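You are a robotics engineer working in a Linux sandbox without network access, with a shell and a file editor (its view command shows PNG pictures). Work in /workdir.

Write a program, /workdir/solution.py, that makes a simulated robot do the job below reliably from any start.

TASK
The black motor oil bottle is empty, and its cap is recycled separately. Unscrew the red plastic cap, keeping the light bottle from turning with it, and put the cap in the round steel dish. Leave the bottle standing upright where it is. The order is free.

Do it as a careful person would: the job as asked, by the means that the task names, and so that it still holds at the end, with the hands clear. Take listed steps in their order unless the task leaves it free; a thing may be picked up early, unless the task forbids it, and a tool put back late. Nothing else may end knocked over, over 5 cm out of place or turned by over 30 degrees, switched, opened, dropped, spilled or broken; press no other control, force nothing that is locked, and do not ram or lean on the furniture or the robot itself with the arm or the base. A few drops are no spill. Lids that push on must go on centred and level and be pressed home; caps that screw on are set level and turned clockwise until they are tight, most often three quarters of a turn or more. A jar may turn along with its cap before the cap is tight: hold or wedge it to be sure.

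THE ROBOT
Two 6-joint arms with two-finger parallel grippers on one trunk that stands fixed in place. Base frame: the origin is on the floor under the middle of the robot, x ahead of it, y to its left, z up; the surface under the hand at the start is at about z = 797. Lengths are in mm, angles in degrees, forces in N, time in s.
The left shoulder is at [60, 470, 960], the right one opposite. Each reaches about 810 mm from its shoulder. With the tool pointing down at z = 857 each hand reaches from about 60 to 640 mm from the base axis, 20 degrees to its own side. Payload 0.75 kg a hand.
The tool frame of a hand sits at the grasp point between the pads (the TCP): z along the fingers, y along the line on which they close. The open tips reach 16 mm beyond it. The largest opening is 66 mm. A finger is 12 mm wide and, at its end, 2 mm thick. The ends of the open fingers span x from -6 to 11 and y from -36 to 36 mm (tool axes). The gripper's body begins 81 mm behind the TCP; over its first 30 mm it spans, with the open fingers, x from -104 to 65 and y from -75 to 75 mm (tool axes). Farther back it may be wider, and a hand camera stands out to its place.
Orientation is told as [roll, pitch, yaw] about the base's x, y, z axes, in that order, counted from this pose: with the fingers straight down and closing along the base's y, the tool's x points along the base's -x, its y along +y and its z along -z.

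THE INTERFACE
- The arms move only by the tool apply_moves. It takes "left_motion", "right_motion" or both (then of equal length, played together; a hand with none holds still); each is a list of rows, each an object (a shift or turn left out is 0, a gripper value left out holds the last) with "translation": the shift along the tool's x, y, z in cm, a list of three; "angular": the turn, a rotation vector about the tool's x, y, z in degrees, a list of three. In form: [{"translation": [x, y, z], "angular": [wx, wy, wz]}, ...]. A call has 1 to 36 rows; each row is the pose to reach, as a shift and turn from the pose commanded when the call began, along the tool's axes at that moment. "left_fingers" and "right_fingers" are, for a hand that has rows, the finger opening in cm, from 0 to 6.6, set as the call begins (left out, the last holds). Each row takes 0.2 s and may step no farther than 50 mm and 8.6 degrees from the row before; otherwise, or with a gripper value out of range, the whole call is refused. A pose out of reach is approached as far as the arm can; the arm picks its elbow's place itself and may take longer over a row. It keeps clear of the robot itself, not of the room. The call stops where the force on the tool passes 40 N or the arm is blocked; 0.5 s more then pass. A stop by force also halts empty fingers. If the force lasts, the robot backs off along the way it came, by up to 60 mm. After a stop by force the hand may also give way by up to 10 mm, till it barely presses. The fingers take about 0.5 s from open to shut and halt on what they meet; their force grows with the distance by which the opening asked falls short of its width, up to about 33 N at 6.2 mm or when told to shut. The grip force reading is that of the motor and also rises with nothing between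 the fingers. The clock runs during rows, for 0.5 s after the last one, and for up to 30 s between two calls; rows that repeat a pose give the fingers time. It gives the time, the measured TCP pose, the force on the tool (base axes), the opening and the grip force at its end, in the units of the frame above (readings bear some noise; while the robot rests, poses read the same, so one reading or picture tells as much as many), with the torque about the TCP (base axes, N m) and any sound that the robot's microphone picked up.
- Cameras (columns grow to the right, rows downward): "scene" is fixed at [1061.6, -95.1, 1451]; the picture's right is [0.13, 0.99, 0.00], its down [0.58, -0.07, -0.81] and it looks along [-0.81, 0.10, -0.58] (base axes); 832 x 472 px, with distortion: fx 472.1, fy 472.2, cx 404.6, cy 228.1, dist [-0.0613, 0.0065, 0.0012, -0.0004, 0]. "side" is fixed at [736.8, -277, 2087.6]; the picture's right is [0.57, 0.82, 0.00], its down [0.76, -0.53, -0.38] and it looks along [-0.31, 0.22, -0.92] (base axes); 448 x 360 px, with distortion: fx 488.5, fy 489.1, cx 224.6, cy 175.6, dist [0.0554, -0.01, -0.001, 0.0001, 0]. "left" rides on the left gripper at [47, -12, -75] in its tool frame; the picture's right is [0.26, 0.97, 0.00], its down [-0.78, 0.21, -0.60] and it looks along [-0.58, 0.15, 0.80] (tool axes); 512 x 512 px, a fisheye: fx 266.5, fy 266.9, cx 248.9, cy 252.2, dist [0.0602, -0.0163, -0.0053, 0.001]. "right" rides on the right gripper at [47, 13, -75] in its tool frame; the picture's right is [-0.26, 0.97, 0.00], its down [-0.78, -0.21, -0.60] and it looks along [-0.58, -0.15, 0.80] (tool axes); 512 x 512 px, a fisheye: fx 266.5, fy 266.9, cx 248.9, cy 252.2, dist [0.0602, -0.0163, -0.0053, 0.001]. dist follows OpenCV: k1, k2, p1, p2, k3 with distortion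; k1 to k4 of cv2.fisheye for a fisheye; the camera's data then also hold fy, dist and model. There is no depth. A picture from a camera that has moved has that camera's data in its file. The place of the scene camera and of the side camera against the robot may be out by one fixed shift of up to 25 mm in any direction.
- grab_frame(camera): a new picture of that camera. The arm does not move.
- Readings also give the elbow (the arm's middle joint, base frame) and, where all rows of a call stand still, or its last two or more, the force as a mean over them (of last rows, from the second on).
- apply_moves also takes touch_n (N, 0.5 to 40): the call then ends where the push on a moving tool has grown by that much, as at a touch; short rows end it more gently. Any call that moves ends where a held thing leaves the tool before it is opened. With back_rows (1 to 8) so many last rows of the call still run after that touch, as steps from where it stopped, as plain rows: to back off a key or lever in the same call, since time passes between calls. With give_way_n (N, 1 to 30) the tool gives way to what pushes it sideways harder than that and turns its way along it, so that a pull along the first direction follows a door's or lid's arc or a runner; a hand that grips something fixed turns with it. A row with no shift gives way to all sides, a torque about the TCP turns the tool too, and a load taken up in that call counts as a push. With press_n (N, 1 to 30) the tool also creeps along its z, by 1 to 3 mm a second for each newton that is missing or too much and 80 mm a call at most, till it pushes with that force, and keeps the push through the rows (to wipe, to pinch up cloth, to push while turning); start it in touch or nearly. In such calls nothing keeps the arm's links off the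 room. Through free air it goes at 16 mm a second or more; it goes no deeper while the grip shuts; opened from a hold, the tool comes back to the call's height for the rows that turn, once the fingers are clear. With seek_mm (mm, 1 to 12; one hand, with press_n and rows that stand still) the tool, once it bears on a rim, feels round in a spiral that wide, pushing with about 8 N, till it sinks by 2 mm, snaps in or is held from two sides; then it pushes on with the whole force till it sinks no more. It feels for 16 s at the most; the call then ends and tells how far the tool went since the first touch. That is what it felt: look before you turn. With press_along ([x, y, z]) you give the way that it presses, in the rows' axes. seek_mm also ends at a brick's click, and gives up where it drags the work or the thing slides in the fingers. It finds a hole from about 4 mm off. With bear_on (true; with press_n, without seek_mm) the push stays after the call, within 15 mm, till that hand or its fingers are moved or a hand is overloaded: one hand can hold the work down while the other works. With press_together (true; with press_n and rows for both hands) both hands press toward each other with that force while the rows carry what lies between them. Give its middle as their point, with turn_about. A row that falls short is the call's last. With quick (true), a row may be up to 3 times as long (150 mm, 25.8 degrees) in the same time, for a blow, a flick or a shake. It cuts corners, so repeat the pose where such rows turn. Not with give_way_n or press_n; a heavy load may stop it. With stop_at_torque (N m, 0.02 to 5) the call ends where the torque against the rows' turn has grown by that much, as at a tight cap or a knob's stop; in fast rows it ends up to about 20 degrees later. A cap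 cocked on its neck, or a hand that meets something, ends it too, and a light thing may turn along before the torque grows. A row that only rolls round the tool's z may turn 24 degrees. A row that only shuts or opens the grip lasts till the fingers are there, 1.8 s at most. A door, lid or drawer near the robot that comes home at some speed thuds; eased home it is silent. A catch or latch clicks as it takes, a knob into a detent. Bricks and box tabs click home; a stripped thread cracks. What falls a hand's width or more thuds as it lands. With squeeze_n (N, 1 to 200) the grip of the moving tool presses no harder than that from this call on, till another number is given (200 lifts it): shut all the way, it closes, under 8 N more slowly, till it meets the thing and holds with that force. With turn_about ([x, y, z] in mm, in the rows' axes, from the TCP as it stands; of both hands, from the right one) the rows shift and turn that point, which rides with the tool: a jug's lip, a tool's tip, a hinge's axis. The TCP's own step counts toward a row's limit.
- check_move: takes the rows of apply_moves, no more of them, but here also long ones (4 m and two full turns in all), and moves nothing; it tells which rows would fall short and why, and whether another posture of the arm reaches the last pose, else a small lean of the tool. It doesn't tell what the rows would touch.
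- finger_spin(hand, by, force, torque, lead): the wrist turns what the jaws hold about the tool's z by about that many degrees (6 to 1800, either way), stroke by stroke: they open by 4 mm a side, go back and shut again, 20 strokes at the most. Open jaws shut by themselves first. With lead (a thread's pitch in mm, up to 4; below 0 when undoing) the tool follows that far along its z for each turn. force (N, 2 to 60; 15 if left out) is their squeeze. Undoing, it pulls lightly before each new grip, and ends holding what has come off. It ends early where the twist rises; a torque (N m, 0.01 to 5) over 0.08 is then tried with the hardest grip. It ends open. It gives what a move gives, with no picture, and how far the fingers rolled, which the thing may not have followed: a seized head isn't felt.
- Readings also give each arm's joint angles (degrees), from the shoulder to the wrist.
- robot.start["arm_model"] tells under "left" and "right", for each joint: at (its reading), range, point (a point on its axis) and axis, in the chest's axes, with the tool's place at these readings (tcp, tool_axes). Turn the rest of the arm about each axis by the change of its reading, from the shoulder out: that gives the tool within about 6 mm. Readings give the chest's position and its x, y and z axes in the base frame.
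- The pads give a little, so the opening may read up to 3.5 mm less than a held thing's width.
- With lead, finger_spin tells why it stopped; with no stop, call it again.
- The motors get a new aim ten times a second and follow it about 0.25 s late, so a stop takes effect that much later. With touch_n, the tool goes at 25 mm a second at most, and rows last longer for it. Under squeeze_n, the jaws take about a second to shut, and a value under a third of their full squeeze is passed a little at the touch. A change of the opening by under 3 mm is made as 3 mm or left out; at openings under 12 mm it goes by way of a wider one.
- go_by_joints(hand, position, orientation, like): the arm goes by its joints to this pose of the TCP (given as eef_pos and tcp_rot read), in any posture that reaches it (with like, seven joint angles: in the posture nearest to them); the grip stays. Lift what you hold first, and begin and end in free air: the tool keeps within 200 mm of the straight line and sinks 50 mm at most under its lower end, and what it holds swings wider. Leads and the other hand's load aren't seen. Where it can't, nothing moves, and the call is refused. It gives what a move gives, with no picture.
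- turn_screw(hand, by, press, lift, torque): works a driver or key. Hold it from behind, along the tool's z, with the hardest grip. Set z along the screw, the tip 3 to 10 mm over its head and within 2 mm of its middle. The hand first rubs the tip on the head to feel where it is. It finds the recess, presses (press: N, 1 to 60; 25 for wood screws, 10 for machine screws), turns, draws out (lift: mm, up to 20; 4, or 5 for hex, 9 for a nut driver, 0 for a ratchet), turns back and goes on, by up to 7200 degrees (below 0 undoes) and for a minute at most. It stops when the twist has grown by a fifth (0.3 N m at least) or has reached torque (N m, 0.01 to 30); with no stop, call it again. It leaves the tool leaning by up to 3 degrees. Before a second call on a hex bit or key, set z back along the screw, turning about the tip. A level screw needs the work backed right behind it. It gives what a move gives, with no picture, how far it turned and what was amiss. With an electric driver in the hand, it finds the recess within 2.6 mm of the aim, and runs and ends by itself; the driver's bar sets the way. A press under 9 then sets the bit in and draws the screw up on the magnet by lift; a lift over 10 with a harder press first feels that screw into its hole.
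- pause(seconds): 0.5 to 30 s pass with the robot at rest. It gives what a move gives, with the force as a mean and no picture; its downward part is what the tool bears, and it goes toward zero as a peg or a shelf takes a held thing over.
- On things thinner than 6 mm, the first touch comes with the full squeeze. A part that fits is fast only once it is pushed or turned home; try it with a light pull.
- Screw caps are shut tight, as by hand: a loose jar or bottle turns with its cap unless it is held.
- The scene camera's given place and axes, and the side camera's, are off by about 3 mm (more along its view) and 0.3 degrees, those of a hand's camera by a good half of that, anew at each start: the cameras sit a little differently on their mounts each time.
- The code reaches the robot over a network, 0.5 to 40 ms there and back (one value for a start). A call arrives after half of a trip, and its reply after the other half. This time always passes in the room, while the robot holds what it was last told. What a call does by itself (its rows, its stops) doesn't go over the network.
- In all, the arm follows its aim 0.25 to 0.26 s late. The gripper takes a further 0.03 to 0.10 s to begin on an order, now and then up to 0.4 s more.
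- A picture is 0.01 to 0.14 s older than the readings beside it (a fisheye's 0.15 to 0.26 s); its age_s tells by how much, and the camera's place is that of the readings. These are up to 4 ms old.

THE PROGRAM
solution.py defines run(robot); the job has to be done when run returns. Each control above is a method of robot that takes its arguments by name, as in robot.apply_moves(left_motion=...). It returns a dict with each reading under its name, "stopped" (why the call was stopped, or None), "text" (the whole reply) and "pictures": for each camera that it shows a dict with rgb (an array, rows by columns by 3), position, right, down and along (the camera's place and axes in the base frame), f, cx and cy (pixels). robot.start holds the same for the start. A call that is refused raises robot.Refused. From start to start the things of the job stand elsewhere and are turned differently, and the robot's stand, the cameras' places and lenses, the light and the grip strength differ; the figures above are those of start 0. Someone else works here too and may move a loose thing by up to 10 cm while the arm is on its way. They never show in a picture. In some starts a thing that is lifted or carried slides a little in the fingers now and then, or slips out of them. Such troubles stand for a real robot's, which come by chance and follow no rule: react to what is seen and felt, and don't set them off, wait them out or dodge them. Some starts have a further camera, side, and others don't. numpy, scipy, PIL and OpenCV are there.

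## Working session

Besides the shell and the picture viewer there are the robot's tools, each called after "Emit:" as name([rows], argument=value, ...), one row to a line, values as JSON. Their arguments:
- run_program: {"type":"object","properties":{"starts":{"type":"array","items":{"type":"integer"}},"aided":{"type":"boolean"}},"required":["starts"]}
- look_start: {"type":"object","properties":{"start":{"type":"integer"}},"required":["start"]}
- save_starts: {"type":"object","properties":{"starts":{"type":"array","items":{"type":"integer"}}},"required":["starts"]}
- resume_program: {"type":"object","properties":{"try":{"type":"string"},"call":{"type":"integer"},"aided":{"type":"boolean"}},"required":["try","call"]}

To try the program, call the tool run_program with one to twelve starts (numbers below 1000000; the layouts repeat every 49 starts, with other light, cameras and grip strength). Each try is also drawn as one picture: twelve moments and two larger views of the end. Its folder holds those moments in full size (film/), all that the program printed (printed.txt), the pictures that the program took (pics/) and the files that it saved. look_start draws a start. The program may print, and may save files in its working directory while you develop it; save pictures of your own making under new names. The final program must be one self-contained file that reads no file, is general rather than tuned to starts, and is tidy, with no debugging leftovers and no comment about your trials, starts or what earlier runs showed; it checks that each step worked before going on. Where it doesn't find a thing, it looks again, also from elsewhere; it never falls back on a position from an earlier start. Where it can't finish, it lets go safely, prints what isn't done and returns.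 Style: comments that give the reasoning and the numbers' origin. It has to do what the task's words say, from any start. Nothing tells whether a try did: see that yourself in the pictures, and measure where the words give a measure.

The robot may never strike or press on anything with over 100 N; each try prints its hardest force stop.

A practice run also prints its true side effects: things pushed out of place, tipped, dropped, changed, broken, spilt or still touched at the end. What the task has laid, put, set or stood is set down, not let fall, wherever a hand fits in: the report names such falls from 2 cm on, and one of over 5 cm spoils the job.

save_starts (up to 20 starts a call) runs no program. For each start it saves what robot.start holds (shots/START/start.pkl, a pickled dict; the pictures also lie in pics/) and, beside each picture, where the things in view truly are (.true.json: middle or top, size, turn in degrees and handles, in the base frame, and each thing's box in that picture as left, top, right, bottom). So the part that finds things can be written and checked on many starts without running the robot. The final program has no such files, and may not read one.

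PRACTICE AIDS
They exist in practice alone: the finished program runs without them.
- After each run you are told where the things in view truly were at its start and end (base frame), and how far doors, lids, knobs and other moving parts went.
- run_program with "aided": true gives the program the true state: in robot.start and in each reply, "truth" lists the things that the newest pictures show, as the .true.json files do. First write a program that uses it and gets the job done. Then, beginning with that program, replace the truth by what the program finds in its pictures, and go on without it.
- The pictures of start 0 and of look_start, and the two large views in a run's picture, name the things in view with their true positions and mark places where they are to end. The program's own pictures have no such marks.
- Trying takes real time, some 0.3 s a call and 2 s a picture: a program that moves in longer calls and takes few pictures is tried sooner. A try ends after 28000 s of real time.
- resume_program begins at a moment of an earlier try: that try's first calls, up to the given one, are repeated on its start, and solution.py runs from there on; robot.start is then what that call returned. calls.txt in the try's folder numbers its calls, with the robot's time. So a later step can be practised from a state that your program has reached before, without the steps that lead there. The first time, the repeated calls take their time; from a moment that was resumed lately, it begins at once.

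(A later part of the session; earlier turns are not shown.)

Emit:
run_program(starts=[5,1,26,14,9,12])

```text
start 5: the program ran to its end; ended at 315 s after 369 calls; force stops 0; side effects: none; picture: runs/018_start5/film.png
truly, at the start (base frame, mm): motor oil bottle middle [283.0, 77.0, 908.0], turned -62.0 degrees; lid middle [283.0, 77.0, 1012.0], turned -62.0 degrees; steel parts dish middle [569.0, -44.0, 818.0], turned 159.0 degrees
truly, at the end (base frame, mm): motor oil bottle middle [285.0, 73.0, 909.0], turned -63.0 degrees; lid middle [322.0, -68.0, 808.0], turned -179.0 degrees; steel parts dish middle [569.0, -44.0, 818.0], turned 159.0 degrees
truly, parts that move: lockout tail cap turns from 0 (shut) to 90 (open) degrees: 0 at the start, 0 to 0 on the way, 0 at the end
faked: nodish [] match 0.0
Starting afresh: the dish is not to be seen.
Starting afresh: the dish is not to be seen.
Starting afresh: the dish is not to be seen.
Starting afresh: the dish is not to be seen.
Starting afresh: the dish is not to be seen.
Starting afresh: the dish is not to be seen.
Starting afresh: the dish is not to be seen.
Starting afresh: the dish is not to be seen.
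Starting afresh: the dish is not to be seen.
Starting afresh: the dish is not to be seen.
Not done: the cap is off the bottle but not in the dish.

start 1: the program ran to its end; ended at 202 s after 172 calls; force stops 0; side effects: none; picture: runs/018_start1/film.png
truly, at the start (base frame, mm): motor oil bottle middle [358.0, 149.0, 908.0], turned -73.0 degrees; lid middle [358.0, 149.0, 1012.0], turned -73.0 degrees; steel parts dish middle [601.0, -95.0, 818.0], turned -113.0 degrees; sponge middle [610.0, 180.0, 813.0]
truly, at the end (base frame, mm): motor oil bottle middle [362.0, 145.0, 908.0], turned -74.0 degrees; lid middle [604.0, -92.0, 822.0], turned 174.0 degrees; steel parts dish middle [601.0, -95.0, 818.0], turned -113.0 degrees
truly, parts that move: lockout tail cap turns from 0 (shut) to 90 (open) degrees: 0 at the start, 0 to 0 on the way, 0 at the end; flashlight button slides from 0 (shut) to 2 (open) mm: -0 at the start, -0 to -0 on the way, -0 at the end
faked: droplift [40.0, -60.0, 0.0] match 0.0
Starting afresh: the cap has slipped out of the fingers.
The cap lies in the dish.

start 26: the program ran to its end; ended at 181 s after 146 calls; force stops 0; side effects: none; picture: runs/018_start26/film.png
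truly, at the start (base frame, mm): motor oil bottle middle [338.0, -52.0, 908.0], turned -158.0 degrees; lid middle [338.0, -52.0, 1012.0], turned -159.0 degrees; steel parts dish middle [675.0, -220.0, 818.0], turned 179.0 degrees
truly, at the end (base frame, mm): motor oil bottle middle [338.0, -50.0, 909.0], turned -159.0 degrees; lid middle [676.0, -217.0, 822.0], turned -51.0 degrees; steel parts dish middle [675.0, -220.0, 818.0], turned 179.0 degrees
truly, parts that move: lockout tail cap turns from 0 (shut) to 90 (open) degrees: 0 at the start, 0 to 0 on the way, 0 at the end; flashlight button slides from 0 (shut) to 2 (open) mm: -0 at the start, -0 to -0 on the way, -0 at the end
faked: dropat [450.0, 120.0, 150.0] match 0.0
Starting afresh: the cap has slipped out of the fingers.
The cap lies in the dish.

start 14: the program ran to its end; ended at 139 s after 115 calls; force stops 0; side effects: none; picture: runs/018_start14/film.png
truly, at the start (base frame, mm): motor oil bottle middle [452.0, -9.0, 908.0], turned 0.0 degrees; lid middle [452.0, -9.0, 1012.0], turned 0.0 degrees; steel parts dish middle [639.0, -125.0, 818.0], turned 86.0 degrees
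truly, at the end (base frame, mm): motor oil bottle middle [454.0, -13.0, 909.0], turned 0.0 degrees; lid middle [659.0, -131.0, 822.0], turned -132.0 degrees; steel parts dish middle [639.0, -125.0, 818.0], turned 86.0 degrees
truly, parts that move: lockout tail cap turns from 0 (shut) to 90 (open) degrees: 0 at the start, 0 to 0 on the way, 0 at the end
faked: dropdish [] match 0.0
Starting afresh: the cap has slipped out of the fingers.
The cap lies in the dish.

start 9: the program ran to its end; ended at 202 s after 164 calls; force stops 0; side effects: none; picture: runs/018_start9/film.png
truly, at the start (base frame, mm): motor oil bottle middle [330.0, 78.0, 908.0], turned -49.0 degrees; lid middle [330.0, 78.0, 1012.0], turned -49.0 degrees; steel parts dish middle [590.0, -154.0, 818.0], turned -44.0 degrees; sponge middle [610.0, 80.0, 813.0]
truly, at the end (base frame, mm): motor oil bottle middle [324.0, 86.0, 908.0], turned -51.0 degrees; lid middle [591.0, -158.0, 822.0], turned 70.0 degrees; steel parts dish middle [590.0, -154.0, 818.0], turned -44.0 degrees
truly, parts that move: flashlight button slides from 0 (shut) to 2 (open) mm: -0 at the start, -0 to -0 on the way, -0 at the end; lockout tail cap turns from 0 (shut) to 90 (open) degrees: 0 at the start, 0 to 0 on the way, 0 at the end
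faked: dropat [520.0, -60.0, 90.0] match 0.0
Starting afresh: the cap has slipped out of the fingers.
The cap lies in the dish.

start 12: the program ran to its end; ended at 450 s after 553 calls; force stops 0; side effects: oil/cap on the floor; picture: runs/018_start12/film.png
truly, at the start (base frame, mm): motor oil bottle middle [474.0, 51.0, 908.0], turned 138.0 degrees; lid middle [474.0, 51.0, 1012.0], turned 138.0 degrees; steel parts dish middle [656.0, -195.0, 818.0], turned 17.0 degrees
truly, at the end (base frame, mm): 
faked: dropat [400.0, -100.0, 170.0] match 0.0
Starting afresh: the cap has slipped out of the fingers.
Starting afresh: the cap is not to be seen.
Starting afresh: the cap is not to be seen.
Starting afresh: the cap is not to be seen.
Starting afresh: the cap is not to be seen.
Starting afresh: the cap is not to be seen.
Starting afresh: the cap is not to be seen.
Starting afresh: the cap is not to be seen.
Starting afresh: the cap is not to be seen.
Starting afresh: the cap is not to be seen.
Not done: the cap is off the bottle but not in the dish.
```

```bash
cd /workdir && cat dev/mk.sh && grep -n "redness" src/*.py && wc -l src/*.py
```

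```text
#!/bin/bash
cd /workdir; cat src/[a-f]_*.py > solution.py
for f in "$@"; do cat dev/$f.py >> solution.py; done
python -c "import ast;ast.parse(open('solution.py').read())"; wc -l solution.py
src/b_view.py:23:        self.redness = (red - green - np.abs(green - blue)) / (red + green + 20)
src/c_find.py:26:    cap's redness is about 0.4 even in shade, that of wood and cardboard about 0.1."""
src/c_find.py:27:    mask = ((view.redness > 0.14) & (view.free > 0)).astype(np.uint8)
  100 src/a_head.py
  220 src/b_view.py
  188 src/c_find.py
  183 src/d_arm.py
  308 src/e_plan.py
  458 src/f_job.py
 1457 total
```

```bash
cd /workdir && cat src/a_head.py src/b_*.py
```

```text
"""Unscrew the red cap of the oil bottle and put it in the steel dish.

One hand holds the bottle across its thin side where it stands. The other grips the cap
from aslant and swings round the cap's axis, stroke by stroke, with a light pull after each
stroke to feel whether the cap is off. The cap is then set down in the dish, by way of the
table if only the other hand reaches there. A bottle that the two arms cannot both reach is
drawn nearer for the while and put back in its place.

The things are found by fitting their outlines to the pictures: coarsely with the fixed
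cameras, then with the camera of the hand that is about to touch them, since the readings
of a hand are too far off to go by. When a step fails its check, the hands withdraw and the
work goes on from a fresh look.

Units: mm, degrees, N. A pose is a pair (position, rotation matrix) in the base frame.
"""
import itertools
from collections import namedtuple

import cv2
import numpy as np
from scipy.spatial.transform import Rotation

# ----------------------------------------------------------------------------------------
# Geometry
# ----------------------------------------------------------------------------------------

UP = np.array([0.0, 0.0, 1.0])
TOOL_DOWN = np.diag([-1.0, 1.0, -1.0])  # the tool's axes at roll = pitch = yaw = 0


class Trouble(Exception):
    """A step did not work; the message says what was seen or felt."""


def turn(vector):
    """Rotation matrices for rotation vectors in degrees."""
    return Rotation.from_rotvec(np.array(vector, float), degrees=True).as_matrix()


def turn_of(matrix):
    return Rotation.from_matrix(matrix).as_rotvec(degrees=True)


def about(axis, angle):
    """Rotation matrices about the base's x, y or z (axis 0, 1 or 2)."""
    i, j = (axis + 1) % 3, (axis + 2) % 3
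    matrix = np.zeros(np.shape(angle) + (3, 3))
    matrix[..., axis, axis] = 1
    matrix[..., i, i] = matrix[..., j, j] = np.cos(np.radians(angle))
    matrix[..., j, i] = np.sin(np.radians(angle))
    matrix[..., i, j] = -matrix[..., j, i]
    return matrix


def heading(azimuth):
    return about(2, azimuth)[..., 0]


def azimuth_of(vector):
    return np.degrees(np.arctan2(vector[..., 1], vector[..., 0]))


def aim(azimuth, lean):
    """The tool pointing towards `azimuth`, `lean` from straight down, closing level."""
    return about(2, azimuth) @ about(1, -np.asarray(lean, float)) @ TOOL_DOWN


def wrap(angle, period=360.0):
    return (angle + period / 2) % period - period / 2


def length(vector):
    return np.linalg.norm(vector, axis=-1)


def unit(vector):
    return vector / (length(vector)[..., None] + 1e-12)


def at_height(point, z):
    return np.array([point[0], point[1], z], float)


def seen_from(frame, pose):
    """The pose in the axes of `frame`, which is a pose too."""
    return (pose[0] - frame[0]) @ frame[1], frame[1].T @ pose[1]


def box_distance(points, middle, half_size):
    return length(np.maximum(np.abs(points - middle) - half_size, 0))


def angle_between(pose, other):
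    return length(turn_of(pose[1] @ other[1].T))


def between(start, end, part):
    """The pose that lies this part of the way from `start` to `end`."""
    return (start[0] + part * (end[0] - start[0]),
            turn(part * turn_of(end[1] @ start[1].T)) @ start[1])
# ----------------------------------------------------------------------------------------
# Pictures and outlines
# ----------------------------------------------------------------------------------------

class View:
    """One picture with its camera model and the channels that the finders work on."""

    def __init__(self, picture):
        self.eye = np.array(picture["position"], float)
        self.axes = np.array([picture["right"], picture["down"], picture["along"]], float)
        self.focal = np.array([picture["f"], picture.get("fy", picture["f"])], float)
        self.centre = np.array([picture["cx"], picture["cy"]], float)
        self.dist = np.array(picture.get("dist", np.zeros(5)), float)
        self.fisheye = picture.get("model") == "fisheye"
        rgb = cv2.GaussianBlur(np.asarray(picture["rgb"])[..., :3].astype(np.float32), (0, 0), 0.7)
        # Room and table are mostly grey, so the bright pixels give the colour cast.
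        self.grey = grey = rgb.mean(axis=2)
        cast = np.median(rgb[grey >= np.percentile(grey, 60)], axis=0)
        self.rgb = (rgb * (cast.mean() / cast)).astype(np.float32)
        red, green, blue = self.rgb.transpose(2, 0, 1)
        # Orange and wood lose by their yellow part; the ratio does not depend on the light.
        self.red = np.maximum(red - green - np.maximum(green - blue, 0), 0)
        self.redness = (red - green - np.abs(green - blue)) / (red + green + 20)
        self.free = np.ones(grey.shape, np.uint8)  # 0 where the hand hides the room

    def project(self, points):
        x, y, z = np.moveaxis((np.asarray(points) - self.eye) @ self.axes.T, -1, 0)
        k = self.dist
        if self.fisheye:
            r = np.hypot(x, y) + 1e-9
            t = np.minimum(np.arctan2(r, z), 1.5)
            scale = t * (1 + k[0] * t**2 + k[1] * t**4 + k[2] * t**6 + k[3] * t**8) / r
            u, v = x * scale, y * scale
        else:
            x, y = x / np.maximum(z, 1), y / np.maximum(z, 1)
            r2 = np.minimum(x * x + y * y, 2.0)  # the polynomial folds back far outside
            scale = 1 + k[0] * r2 + k[1] * r2**2 + k[4] * r2**3
            u = x * scale + 2 * k[2] * x * y + k[3] * (r2 + 2 * x * x)
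            v = y * scale + k[2] * (r2 + 2 * y * y) + 2 * k[3] * x * y
        return np.stack([u, v], axis=-1) * self.focal + self.centre

    def ray(self, pixel):
        undistort = cv2.fisheye.undistortPoints if self.fisheye else cv2.undistortPoints
        flat = ((np.asarray(pixel, float) - self.centre) / self.focal).reshape(1, 1, 2)
        ray = np.append(undistort(flat, np.eye(3), self.dist)[0, 0], 1) @ self.axes
        return ray / length(ray)

    def sample(self, channel, pixels):
        if not pixels.size:
            return np.zeros(pixels.shape[:-1])
        pixels = np.clip(pixels, -1e4, 1e4).astype(np.float32)
        return cv2.remap(channel, pixels[..., 0], pixels[..., 1], cv2.INTER_LINEAR)

    def sees(self, pixels):
        return self.sample(self.free, pixels) > 0

    def hide(self, points):
        """Marks the hull of these points, and 6 pixels round it, as hidden."""
        hull = cv2.convexHull(self.project(points).astype(np.int32))
        cv2.fillConvexPoly(self.free, hull, 0)
        cv2.polylines(self.free, [hull], True, 0, 12)

    def pixels_per_mm(self, point):
        return self.focal[0] / length(point - self.eye)


class Shape:
    """A body lofted from level rings (z, half length, half width, superellipse exponent)."""

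    def __init__(self, rings, step):
        self.rings = rings = np.array(rings, float)
        along = np.append(0, np.cumsum(length(np.diff(rings[:, :2], axis=0))))
        levels = np.union1d(along, np.arange(step / 2, along[-1], step))
        z, a, b, n = (np.interp(levels, along, column)[:, None] for column in rings.T)
        t = np.linspace(0, 2 * np.pi, 64, endpoint=False)
        r = (np.abs(np.cos(t)) ** n + np.abs(np.sin(t)) ** n) ** (-1 / n)
        self.points = p = np.stack([a * r * np.cos(t), b * r * np.sin(t), z + 0 * t], axis=-1)
        normals = np.cross(np.roll(p, -1, axis=1) - np.roll(p, 1, axis=1), np.gradient(p, axis=0))
        normals[0], normals[-1] = -UP, UP
        self.normals = normals / length(normals)[..., None]

    def contains(self, points, inset):
        x, y, z = np.moveaxis(points, -1, 0)
        a, b, n = (np.interp(z, self.rings[:, 0], column) for column in self.rings.T[1:])
        level = np.abs(x / (a - inset)) ** n + np.abs(y / (b - inset)) ** n
        return (level < 1) & (z > self.rings[0, 0] + inset) & (z < self.rings[-1, 0] - inset)

    def outline(self, eye):
        """Points and normals where the surface turns away from the eye."""
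        both = np.concatenate([self.points, self.normals], axis=-1)
        facing = np.sum((self.points - eye) * self.normals, axis=-1)
        found = []
        for p, q, f, g in ((both, np.roll(both, 1, axis=1), facing, np.roll(facing, 1, axis=1)),
                           (both[1:], both[:-1], facing[1:], facing[:-1])):
            cut = f * g < 0
            found.append(p[cut] + (q[cut] - p[cut]) * (f[cut] / (f[cut] - g[cut]))[:, None])
        found = np.concatenate(found)
        return found[:, :3], found[:, 3:]


# The things, measured in pictures. Bottle and cap share an origin in the middle of the shut
# cap; x runs along the bottle's long side.
TABLE_Z = 797.0
CAP_RADIUS, CAP_HALF_HEIGHT = 20.0, 11.0
CAP_Z = TABLE_Z + 215.0
DISH_RADIUS, FLOOR_RADIUS, DISH_DEPTH = 74.0, 62.5, 28.0
DISH_FLOOR_Z = TABLE_Z + 14.0  # the dish stands on a foot
CAP = Shape([(-11.3, 19, 19, 2), (-10.8, 19.4, 19.4, 2), (9.8, 19.4, 19.4, 2),
             (11.3, 18, 18, 2)], step=3)
BOTTLE = Shape([(-215, 55, 25, 4.7), (-212, 57.5, 26.5, 4.7), (-205, 58.5, 27.4, 4.7),
                (-70, 58.5, 27.4, 4.7), (-62, 57, 27, 4.3), (-54, 52, 25, 4.2),
                (-46, 43.2, 23, 3.8), (-38, 34.5, 22, 3.6), (-30, 26, 21.6, 2.9),
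                (-22, 19.2, 19, 2), (-14, 15.6, 15.6, 2), (8, 15.6, 15.6, 2)], step=5)


def outline_of(*shapes):
    """An edge model: for an eye in the thing's own frame it gives the edge points in sight,
    the directions from their dark or red side to the other, and which lie on the cap."""

    def model(eye):
        found = []
        for shape in shapes:
            points, normals = shape.outline(eye)
            # The cap shows against the bottle, but the bottle does not show against itself.
            steps = np.arange(4 if shape is CAP else -160, 160, 4.0)
            probes = points[:, None] + steps[:, None] * unit(eye - points)[:, None]
            keep = np.ones(len(points), bool)
            for other in shapes:
                if not (shape is CAP and other is CAP):
                    inset = 0.7 if other is shape else 0 if shape is CAP else -2
                    keep &= ~other.contains(probes, inset).any(axis=1)
            # One point for every 4 mm keeps finely meshed corners from outweighing the rest.
            index = np.flatnonzero(keep)
            index = index[np.unique(np.floor(points[index] / 4), axis=0, return_index=True)[1]]
            found.append((points[index], normals[index], np.full(len(index), shape is CAP)))
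        return [np.concatenate(part) for part in zip(*found)]

    return model


SHUT_BOTTLE, OPEN_BOTTLE, LOOSE_CAP = outline_of(BOTTLE, CAP), outline_of(BOTTLE), outline_of(CAP)


def dish_edges(eye):
    """The dish's edge model, about the middle of its floor. Its wall shows darker than both
    the table and the floor: where it is in sight, its top and its foot give an edge each."""
    radial = heading(np.arange(0, 360, 5.0))
    rim, foot = DISH_RADIUS * radial + DISH_DEPTH * UP, FLOOR_RADIUS * radial
    way_out = foot + (eye - foot) * DISH_DEPTH / max(eye[2], 1)
    clear = DISH_RADIUS - length(way_out[:, :2])
    seen, hidden = clear > 3, clear < -3  # a hidden foot: the near rim cuts the floor off
    parts = (rim, seen, 1), (foot, seen, -1), (rim, hidden, -1)
    points = np.concatenate([ring[part] for ring, part, _ in parts])
    tangents = np.concatenate([sign * np.cross(UP, radial[part]) for _, part, sign in parts])
    return points, unit(np.cross(tangents, eye - points)), np.zeros(len(points), bool)


def find_edges(view, pose, model, reach):
    """Looks up to `reach` pixels to both sides of the outline for the step from black or
    from red to the background. Gives the outline points that are in view, their outward
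    directions in the picture, the edges' pixels, their strengths (0 to 1) and which are the
    cap's."""
    points, normals, on_cap = model((view.eye - pose[0]) @ pose[1])
    pixels = view.project(pose[0] + points @ pose[1].T)
    outward = unit(view.project(pose[0] + (points + 0.5 * normals) @ pose[1].T) - pixels)
    offsets = np.arange(-reach - 2, reach + 2.1, 0.5)
    lines = pixels[:, None] + offsets[:, None] * outward[:, None]
    # Blur spreads an edge over some 5 pixels, so a full edge is one that changes within 2
    # pixels by 30 % of the cap's red or by 20 % of the brightness around it.
    red, grey = view.sample(view.red, lines), view.sample(view.grey, lines)
    cap_red = max(np.percentile(red[on_cap], 75), 20) if on_cap.any() else 20
    profile = np.where(on_cap[:, None], red / (0.3 * cap_red),
                       -grey / (0.2 * (grey.mean(axis=1, keepdims=True) + 15)))
    step, offsets = profile[:, :-4] - profile[:, 4:], offsets[2:-2]
    peak = np.zeros_like(step, bool)
    peak[:, 1:-1] = (step[:, 1:-1] >= step[:, :-2]) & (step[:, 1:-1] > step[:, 2:])
    merit = peak * np.tanh(step / 2) * np.exp(-0.5 * (offsets / reach) ** 2)
    best = np.clip(merit.argmax(axis=1), 1, len(offsets) - 2)
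    row = np.arange(len(best))
    before, here, after = (step[row, best + i] for i in (-1, 0, 1))
    vertex = np.clip(0.25 * (after - before) / np.maximum(2 * here - before - after, 1e-6), -1, 1)
    edges = pixels + (offsets[best] + vertex)[:, None] * outward
    strength = peak[row, best] * np.clip(1.25 * here - 0.25, 0, 1)
    seen = view.sees(lines[:, [0, lines.shape[1] // 2, -1]]).all(axis=1)
    return points[seen], outward[seen], edges[seen], strength[seen], on_cap[seen]


class Fit:
    """Fits the pose of an edge model to the edges in one view, starting from `guess`, which is
    good to `doubt` (three mm values along the columns of `axes`, three degree values about them).

    pose: the result. support: the number of outline points that lie on an edge; share:
    their part of the outline in view; cap_share: the same for the cap alone."""

    def __init__(self, view, model, guess, doubt, reaches, axes=np.eye(3)):
        def moved(change):
            return guess[0] + axes @ change[:3], turn(axes @ change[3:]) @ guess[1]

        def misfit(change):
            position, rotation = moved(change)
            return np.sum((view.project(position + points @ rotation.T) - edges) * outward, axis=1)

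        prior = np.diag(1 / np.square(doubt))
        change = np.zeros(6)
        for reach in reaches:
            points, outward, edges, strength, on_cap = find_edges(view, moved(change), model, reach)
            for _ in range(3):
                error = misfit(change)
                slope = np.stack([misfit(change + d) - error for d in np.eye(6) * 0.05], 1) / 0.05
                # Cauchy weights drop foreign edges. Neighbouring points share their errors,
                # so each counts as good to 2 pixels only; the cap's edge is the cleaner one.
                weight = strength * (1 + on_cap) / (1 + (2.5 * error / reach) ** 2) / 2.0**2
                normal = slope.T @ (weight[:, None] * slope) + prior
                change -= np.linalg.solve(normal, slope.T @ (weight * error) + prior @ change)
        self.pose = moved(change)
        slack = max(1.0, 0.7 * view.pixels_per_mm(self.pose[0]))
        hits = strength * np.exp(-0.5 * (misfit(change) / slack) ** 2)
        self.support = hits.sum()
        self.share = self.support / max(len(hits), 20)
        self.cap_share = hits[on_cap].sum() / max(on_cap.sum(), 10)
```

```bash
cd /workdir && cat src/c_find.py src/d_arm.py
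```

```text
# ----------------------------------------------------------------------------------------
# Finding the things in one view
# ----------------------------------------------------------------------------------------

# A finger's sections, measured in the hand's pictures: tool z, x from, x to, thickness.
FINGER = np.array([(16, -6, 6, 3), (-10, -9, 11, 9), (-35, -15, 15, 22), (-62, -16, 17, 45)], float)


def hide_hand(view, pose, opening):
    """Masks the fingers, the gripper's body at the picture's foot and the lens's dark rim."""
    for side in (-1, 1):
        corners = np.array([(x, side * (opening / 2 + y), z) for z, x0, x1, thickness in FINGER
                            for x in (x0, x1) for y in (0, thickness)])
        for i in range(0, len(corners) - 4, 4):
            view.hide(pose[0] + corners[i:i + 8] @ pose[1].T)
    rows, columns = np.indices(view.free.shape)
    across = (columns - view.centre[0]) / view.focal[0]
    down = (rows - view.centre[1]) / view.focal[1]
    view.free[(down > 0.7) | (np.hypot(across, down) > 1.03)] = 0


def red_patches(view):
    """For each red patch: the ray to it, and how far off it would be if it were the cap. The
    cap's redness is about 0.4 even in shade, that of wood and cardboard about 0.1."""
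    mask = ((view.redness > 0.14) & (view.free > 0)).astype(np.uint8)
    mask = cv2.morphologyEx(mask, cv2.MORPH_OPEN, np.ones((3, 3), np.uint8))
    _, _, stats, centres = cv2.connectedComponentsWithStats(mask)
    for area, centre in zip(stats[1:, cv2.CC_STAT_AREA], centres[1:]):
        ray = view.ray(centre)
        # The cap's mantle covers 880 mm2 and its top 1180 mm2; a flat lens enlarges aslant.
        shown = 880 * np.hypot(ray[0], ray[1]) + 1180 * abs(ray[2])
        slant = 1.0 if view.fisheye else (ray @ view.axes[2]) ** 3
        yield ray, view.focal[0] * np.sqrt(shown / (area * slant))


def red_spots(view, z):
    """Places at about height `z` where something red of the cap's size shows."""
    spots = []
    for ray, by_size in red_patches(view):
        by_height = (z - view.eye[2]) / (ray[2] - 1e-9)
        # From near by the size tells the distance better than the height does.
        if view.fisheye and by_size < 250 and abs(ray[2] * (by_size - by_height)) < 60:
            spots.append(view.eye + by_size * ray)
        elif 0.5 * by_size < by_height < min(1.4 * by_size, 2500):
            spots.append(view.eye + by_height * ray)
    return [spot for spot in spots if in_workspace(spot)]


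WORKSPACE = np.array([(140.0, -640.0), (900.0, 640.0)])  # past the robot's stand, in arm's reach


def in_workspace(point):
    return bool(np.all((WORKSPACE[0] < point[:2]) & (point[:2] < WORKSPACE[1])))


def fit_in(view, model, guess, turn_doubt):
    """A fit with the doubts that suit the camera: a hand's true tilt is known to some degrees
    only, while a fixed camera is level to 0.3 degrees but may be shifted by 25 mm."""
    if view.fisheye:
        return Fit(view, model, guess, (20, 20, 20, 3, 3, turn_doubt), (20, 12, 8, 5, 3, 3))
    return Fit(view, model, guess, (20, 20, 15, 0.3, 0.3, turn_doubt), (8, 5, 3, 2, 2))


def closest(fits):
    """The fit that matches the largest part of its outline, or None."""
    return max(filter(None, fits), key=lambda fit: fit.share, default=None)


def surest(fits):
    """The fit that rests on the most edge points, or None."""
    return max(filter(None, fits), key=lambda fit: fit.support, default=None)


def bottle_guesses(view, expected):
    """Batches of poses from which to start fits of the bottle, the likeliest first."""
    if expected is not None:
        place, rotation = expected
        sight = place - view.eye
        # A red patch tells the cap's direction better than its distance.
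        rays = [ray for ray, by_size in red_patches(view)
                if length(length(sight) * ray - sight) < 150 and by_size < 2.5 * length(sight)]
        yield [(view.eye + part * length(sight) * ray, rotation)
               for ray in rays + [unit(sight)] for part in (0.88, 1, 1.12)]
        # A cap in front of something red makes no patch of its own.
        yield [(view.eye + part * sight + aside * view.axes[0], rotation)
               for aside in (-36, -24, -12, 12, 24, 36) for part in (0.94, 1.06)]
    yield [(spot, about(2, yaw)) for spot in red_spots(view, CAP_Z) for yaw in range(0, 180, 30)]


def find_bottle(view, expected=None):
    """The fit of the bottle with its cap on, or None. The whole outline scores a share of 0.55
    to 0.95, and one side alone up to 0.5. Glare eats into the cap's edge, so less is asked of
    that. A fit from afar may stop short, so the best of each batch is run once more."""
    best = None
    for guesses in filter(None, bottle_guesses(view, expected)):
        fits = [fit_in(view, SHUT_BOTTLE, guess, 15) for guess in guesses]
        fits.append(fit_in(view, SHUT_BOTTLE, closest(fits).pose, 15))
        best = closest([best] + [fit for fit in fits if fit.share > 0.5 and fit.cap_share > 0.25])
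        if best and best.share > 0.65:
            break
    return best


def find_loose_cap(view, expected=None):
    """The fit of a cap that lies on its face or on its side at the table's height, or None."""
    guesses = [(spot, np.eye(3)) for spot in red_spots(view, TABLE_Z + CAP_HALF_HEIGHT)]
    guesses += [(spot, about(2, yaw) @ about(1, 90)) for yaw in range(0, 180, 30)
                for spot in red_spots(view, TABLE_Z + CAP_RADIUS)]
    if expected is not None:
        guesses = [expected] + [guess for guess in guesses if length(guess[0] - expected[0]) < 80]
    if view.fisheye:
        # An upturned cap shows an inner rim too; a fit that starts large meets the outer first.
        guesses += [(view.eye + 0.85 * (place - view.eye), rotation) for place, rotation in guesses]
    fits = [fit_in(view, LOOSE_CAP, guess, 15) for guess in guesses]
    return closest(fit for fit in fits if fit.share > 0.7)


def find_held_cap(view, tool, held):
    """The cap's pose in the tool's frame; it may have slid and tipped between the pads since it
    was at `held`. The cap is then masked, as it hides part of the room."""
    guess = tool[0] + tool[1] @ held[0], tool[1] @ held[1]
    fit = Fit(view, LOOSE_CAP, guess, (6, 1.5, 6, 2, 12, 2), (30, 20, 12, 8, 5, 3), tool[1])
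    place, rotation = fit.pose if fit.share > 0.7 else guess
    view.hide(place + CAP.points.reshape(-1, 3) @ rotation.T)
    return seen_from(tool, (place, rotation))


MAP_STEP = 3.0


def top_view(view, channel, z):
    """The workspace at height `z` as a map (rows along x, columns along y), the cells of it
    that the view sees, and the cells' places."""
    places = np.stack(np.meshgrid(*(np.arange(low - 90, high + 90, MAP_STEP) for low, high
                                    in WORKSPACE.T), [z], indexing="ij"), axis=-1)[:, :, 0]
    pixels = view.project(places)
    return view.sample(channel, pixels), view.sees(pixels), places


def circle_votes(view, z, radius):
    """For each cell of the map: how much of a circle round it gets brighter outwards."""
    grey, seen, places = top_view(view, view.grey, z)
    slope = np.array(np.gradient(np.log(cv2.GaussianBlur(grey, (0, 0), 1) + 15)))
    slope *= cv2.erode(seen.astype(np.uint8), np.ones((7, 7))) / np.hypot(np.hypot(*slope), 0.05)
    reach = int(radius / MAP_STEP) + 4
    offsets = np.mgrid[-reach:reach + 1, -reach:reach + 1] * MAP_STEP
    distance = np.hypot(*offsets) + 1e-9
    ring = np.exp(-0.5 * ((distance - radius) / 4) ** 2)
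    return sum(cv2.filter2D(slope[i], -1, ring * offsets[i] / distance / ring.sum())
               for i in range(2)), places


def find_dish(view, near=None):
    """The fit of the dish, or None. If it was at `near` before, it is sought within 170 mm
    of there: it may have been moved by 100 mm, and the cameras differ by some tens more."""
    rim, places = circle_votes(view, DISH_FLOOR_Z + DISH_DEPTH, DISH_RADIUS)
    votes = rim - circle_votes(view, DISH_FLOOR_Z, FLOOR_RADIUS)[0]
    if near is not None:
        votes[length(places[..., :2] - near[:2]) > 170] = 0
    peaks = np.argwhere((votes == cv2.dilate(votes, np.ones((9, 9)))) & (votes > 0.15))
    peaks = sorted(map(tuple, peaks), key=lambda cell: -votes[cell])[:3]
    guesses = [at_height(places[cell], DISH_FLOOR_Z) for cell in peaks]
    if near is not None:
        # From near by, part of the dish may be out of the picture, which draws the peak aside.
        guesses = [guess + step for guess in guesses + [near]
                   for step in [0, *12 * heading(np.arange(0, 360, 60))]]
    fits = [fit_in(view, dish_edges, (guess, np.eye(3)), 0.1) for guess in guesses]
    return surest(fit for fit in fits if fit.share > 0.5 and fit.support > 30)


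def shows_table(view, places, dish):
    """Where the view shows the colour of the table, as sampled on a ring round the dish."""
    def colours(points):
        pixels = view.project(points.reshape(1, -1, 3))
        return np.log(view.sample(view.rgb, pixels).reshape(-1, 3) + 10), view.sees(pixels)[0]

    ring, seen = colours(at_height(dish, TABLE_Z) + 130 * heading(np.arange(0, 360, 4.0)))
    if seen.sum() < 15:
        return np.zeros(places.shape[:-1], bool)
    ring = ring[seen]
    table = np.median(ring[ring.mean(axis=1) >= np.median(ring.mean(axis=1))], axis=0)
    colour, seen = colours(places)
    # Shade darkens the table by up to a third, but hardly changes its hue.
    change = colour - table
    like = seen & (np.abs(change.mean(axis=1)) < 0.4) & (np.ptp(change, axis=1) < 0.09)
    return like.reshape(places.shape[:-1])


# ----------------------------------------------------------------------------------------
# One arm
# ----------------------------------------------------------------------------------------

# Link lengths and the upper arm's crank angle, worked out from robot.start["arm_model"].
UPPER_ARM, FOREARM, HAND, CRANK = 305.9, 300.0, 199.7, 11.31
# The joints' ranges less 5 degrees. The elbow (third) is kept bent: under about 30 degrees
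# the joints' friction alone reads as 40 N at the tool and stops the arm.
JOINT_LOW = np.array([-170, -99, 36, -170, -100, -170])
JOINT_HIGH = np.array([170, 65, 173, 170, 121, 170])
OPEN = 66.0
AJAR = 54.0  # lets go of the cap by 8 mm a side, and stays clear of the dish's wall

# Balls (x, y, z, radius) that cover the hand, from the sizes given for it and its pictures.
# A finger's y counts outwards from its pad.
FINGER_BALLS = np.array([(0, 2, 9, 7), (1, 4, -10, 10), (0, 11, -35, 16), (0, 22, -62, 22)], float)
BODY_BALLS = np.array([(0, -52, -98, 26), (0, 52, -98, 26), (0, 0, -100, 32), (-42, 0, -110, 32),
                       (-76, 0, -102, 36), (44, 0, -92, 25), (0, 0, -150, 42)], float)
FINGER_COUNT = 2 * len(FINGER_BALLS)
LINK_RADIUS = 45.0


class Arm:
    """Kinematics and moves of one arm. Joint vectors hold the six joints that move; the
    third of the seven readings is always zero."""

    def __init__(self, robot, side, readings):
        self.robot, self.side, self.readings = robot, side, readings
        self.sign = -1.0 if side == "left" else 1.0  # the left arm's twisting joints count back
        self.shoulder = np.array([60.0, -470.0 * self.sign, 960.0])
        self.play = np.zeros(6)  # which way each joint last rubbed, from -1 to 1
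        self.goal = self.pose  # where the last move was to end
        self.sent = self.tool(self.joints + self.lead(self.joints))  # the command in force

    @property
    def pose(self):
        angles = self.readings[f"{self.side}_tcp_rot"]
        return (np.array(self.readings[f"{self.side}_eef_pos"], float),
                Rotation.from_euler("xyz", angles, degrees=True).as_matrix() @ TOOL_DOWN)

    @property
    def joints(self):
        return np.delete(np.array(self.readings[f"{self.side}_joint angles"], float), 2)

    @property
    def opening(self):
        return self.readings[f"{self.side}_gripper_width"]

    def chain(self, joints):
        """Elbow, wrist and the tool's rotation."""
        q = np.moveaxis(joints, -1, 0)
        swing = about(2, self.sign * q[0])
        forearm = swing @ about(1, q[1] + q[2])
        elbow = self.shoulder + UPPER_ARM * (swing @ about(1, q[1] + CRANK))[..., 2]
        hand = about(2, self.sign * q[3]) @ about(1, q[4]) @ about(2, self.sign * q[5])
        return elbow, elbow + FOREARM * forearm[..., 2], forearm @ hand

    def tool(self, joints):
        _, wrist, rotation = self.chain(joints)
        return wrist + HAND * rotation[..., 2], rotation

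    def solve(self, pose, bend):
        """The joints for a pose, with the wrist bent this way (1 or -1). A pose out of reach
        gives a straight elbow, which is outside the limits."""
        def angle(cosine):
            return np.degrees(np.arccos(np.clip(cosine, -1, 1)))

        wrist = pose[0] - HAND * pose[1][..., 2] - self.shoulder
        a, b, d = UPPER_ARM, FOREARM, length(wrist)
        upper = angle(wrist[..., 2] / d) - angle((a * a + d * d - b * b) / (2 * a * d))
        fore = upper + 180 - angle((a * a + b * b - d * d) / (2 * a * b))
        swing = azimuth_of(wrist)
        rest = about(1, -fore) @ about(2, -swing) @ pose[1]
        return np.stack([self.sign * swing, upper - CRANK, fore - upper + CRANK,
                         self.sign * azimuth_of(bend * rest[..., 2]), bend * angle(rest[..., 2, 2]),
                         self.sign * azimuth_of(bend * rest[..., 2, :] * (-1, 1, 0))], axis=-1)

    def balls(self, joints, opening):
        """Middles and radii of balls that cover fingers (these come first), hand and links."""
        elbow, wrist, rotation = self.chain(joints)
        finger = FINGER_BALLS + (0, opening / 2, 0, 0)
        hand = np.concatenate([finger, finger * (1, -1, 1, 1), BODY_BALLS])
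        middles = wrist[..., None, :] + (hand[:, :3] + HAND * UP) @ np.swapaxes(rotation, -1, -2)
        links = [elbow + part * (wrist - elbow) for part in np.linspace(0, 1, 6)]
        return (np.concatenate([middles, np.stack(links, axis=-2)], axis=-2),
                np.append(hand[:, 3], [LINK_RADIUS] * len(links)))

    def lead(self, joints):
        """How far the command has to lie beyond these joints for the soft arm to rest at
        them: its sag under its own weight plus its friction, both fitted to the readings of
        free moves. `load` is the weight's lever about the shoulder, 1 at about 400 mm."""
        upper, fore = np.sin(np.radians([joints[1] + CRANK, joints[1] + joints[2]]))
        hand = self.tool(joints)[1][:, 2] @ heading(self.sign * joints[0])
        load = (UPPER_ARM * upper + 210 * fore + 60 * hand) / 400
        sag = np.array([0, -1.47 * load, -0.4 * fore, 0, -0.05, 0])
        return sag + self.play * (0.12, 0.38 + 0.75 * abs(load), 0.36, 0.15, 0.2, 0.13)

    def command_for(self, start, end):
        """The command that takes the joints from `start` to `end`. Friction has turned round
        once a joint has moved by some tenths of a degree."""
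        self.play = np.clip(self.play + (end - start) / 0.2, -1, 1)
        return self.tool(end + self.lead(end))

    def call(self, control, **arguments):
        try:
            reply = getattr(self.robot, control)(**arguments)
        except self.robot.Refused as refusal:
            raise Trouble(f"a move of the {self.side} arm was refused: {refusal}") from None
        self.readings.update(reply)
        return reply["stopped"]

    def settle(self, stopped, touching):
        """Rows count from a command that the readings do not tell. In free air, and after a
        stop, it follows from where the arm rests; that also takes up what `lead` missed."""
        joints = self.joints
        if stopped:
            self.play, self.goal = np.zeros(6), self.pose
            self.sent = self.tool(joints + self.lead(joints))
        elif not touching and abs(joints[4]) > 5:
            sent = self.solve(self.sent, np.sign(joints[4]))
            trust = np.array([0.7, 0.7, 0.7, 0.4, 0.4, 0.4])  # the wrist's friction scatters more
            self.sent = self.tool(sent + trust * wrap(joints + self.lead(joints) - sent))

    def follow(self, poses, touching=False):
        """Goes through these poses, one to a row; gives why the call stopped, or None."""
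        joints, rows = self.joints, []
        position, rotation = self.sent
        for pose in poses:
            start, joints = joints, self.solve(pose, np.sign(joints[4]) or 1.0)
            command = self.command_for(start, joints)
            rows.append({"translation": ((command[0] - position) @ rotation / 10).tolist(),
                         "angular": turn_of(rotation.T @ command[1]).tolist()})
        stopped = self.call("apply_moves", **{f"{self.side}_motion": rows + rows[-1:]})
        self.goal, self.sent = poses[-1], command
        self.settle(stopped, touching)
        return stopped

    def line(self, pose, step=12.0, touching=False):
        """A straight move of `step` mm, and 4 degrees at most, to a row."""
        steps = max(length(pose[0] - self.goal[0]) / step, angle_between(pose, self.goal) / 4)
        parts = np.linspace(0, 1, min(int(steps) + 2, 35))[1:]
        return self.follow([between(self.goal, pose, part) for part in parts], touching)

    def reach(self, pose, step=12.0):
        """A straight move through free air that has to arrive. Friction leaves the arm a few
        millimetres off, so it gets a second go; 10 mm off means that something is in the way."""
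        stopped = self.line(pose, step)
        if not stopped and length(self.pose[0] - pose[0]) > 2.5:
            stopped = self.line(pose, step)
        self.check_arrival(stopped, 10)

    def jump(self, joints):
        """A move by the joints through free air that has to arrive."""
        position, rotation = self.command_for(self.joints, joints)
        angles = Rotation.from_matrix(rotation @ TOOL_DOWN).as_euler("xyz", degrees=True)
        stopped = self.call("go_by_joints", hand=self.side, position=position.tolist(),
                            orientation=angles.tolist(), like=np.insert(joints, 2, 0).tolist())
        self.goal, self.sent = self.tool(joints), (position, rotation)
        self.settle(stopped, False)
        self.check_arrival(stopped, 25)

    def check_arrival(self, stopped, tolerance):
        short = length(self.pose[0] - self.goal[0])
        if stopped or short > tolerance:
            self.settle(True, False)
            why = stopped or f"{short:.0f} mm short"
            raise Trouble(f"the {self.side} arm did not arrive ({why})")

    def fingers(self, opening):
        """Opens or shuts, which takes five rows. 30 N holds against the twist of a cap that
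        was shut by hand."""
        self.call("apply_moves", squeeze_n=30,
                  **{f"{self.side}_fingers": opening / 10,
                     f"{self.side}_motion": [{"translation": [0, 0, 0]}] * 5})

    def view(self):
        """The hand's picture is up to 0.26 s older than the readings, so the arm rests first."""
        self.call("pause", seconds=0.5)
        view = View(self.robot.grab_frame(camera=self.side)["pictures"][self.side])
        hide_hand(view, self.pose, self.opening)
        return view
```

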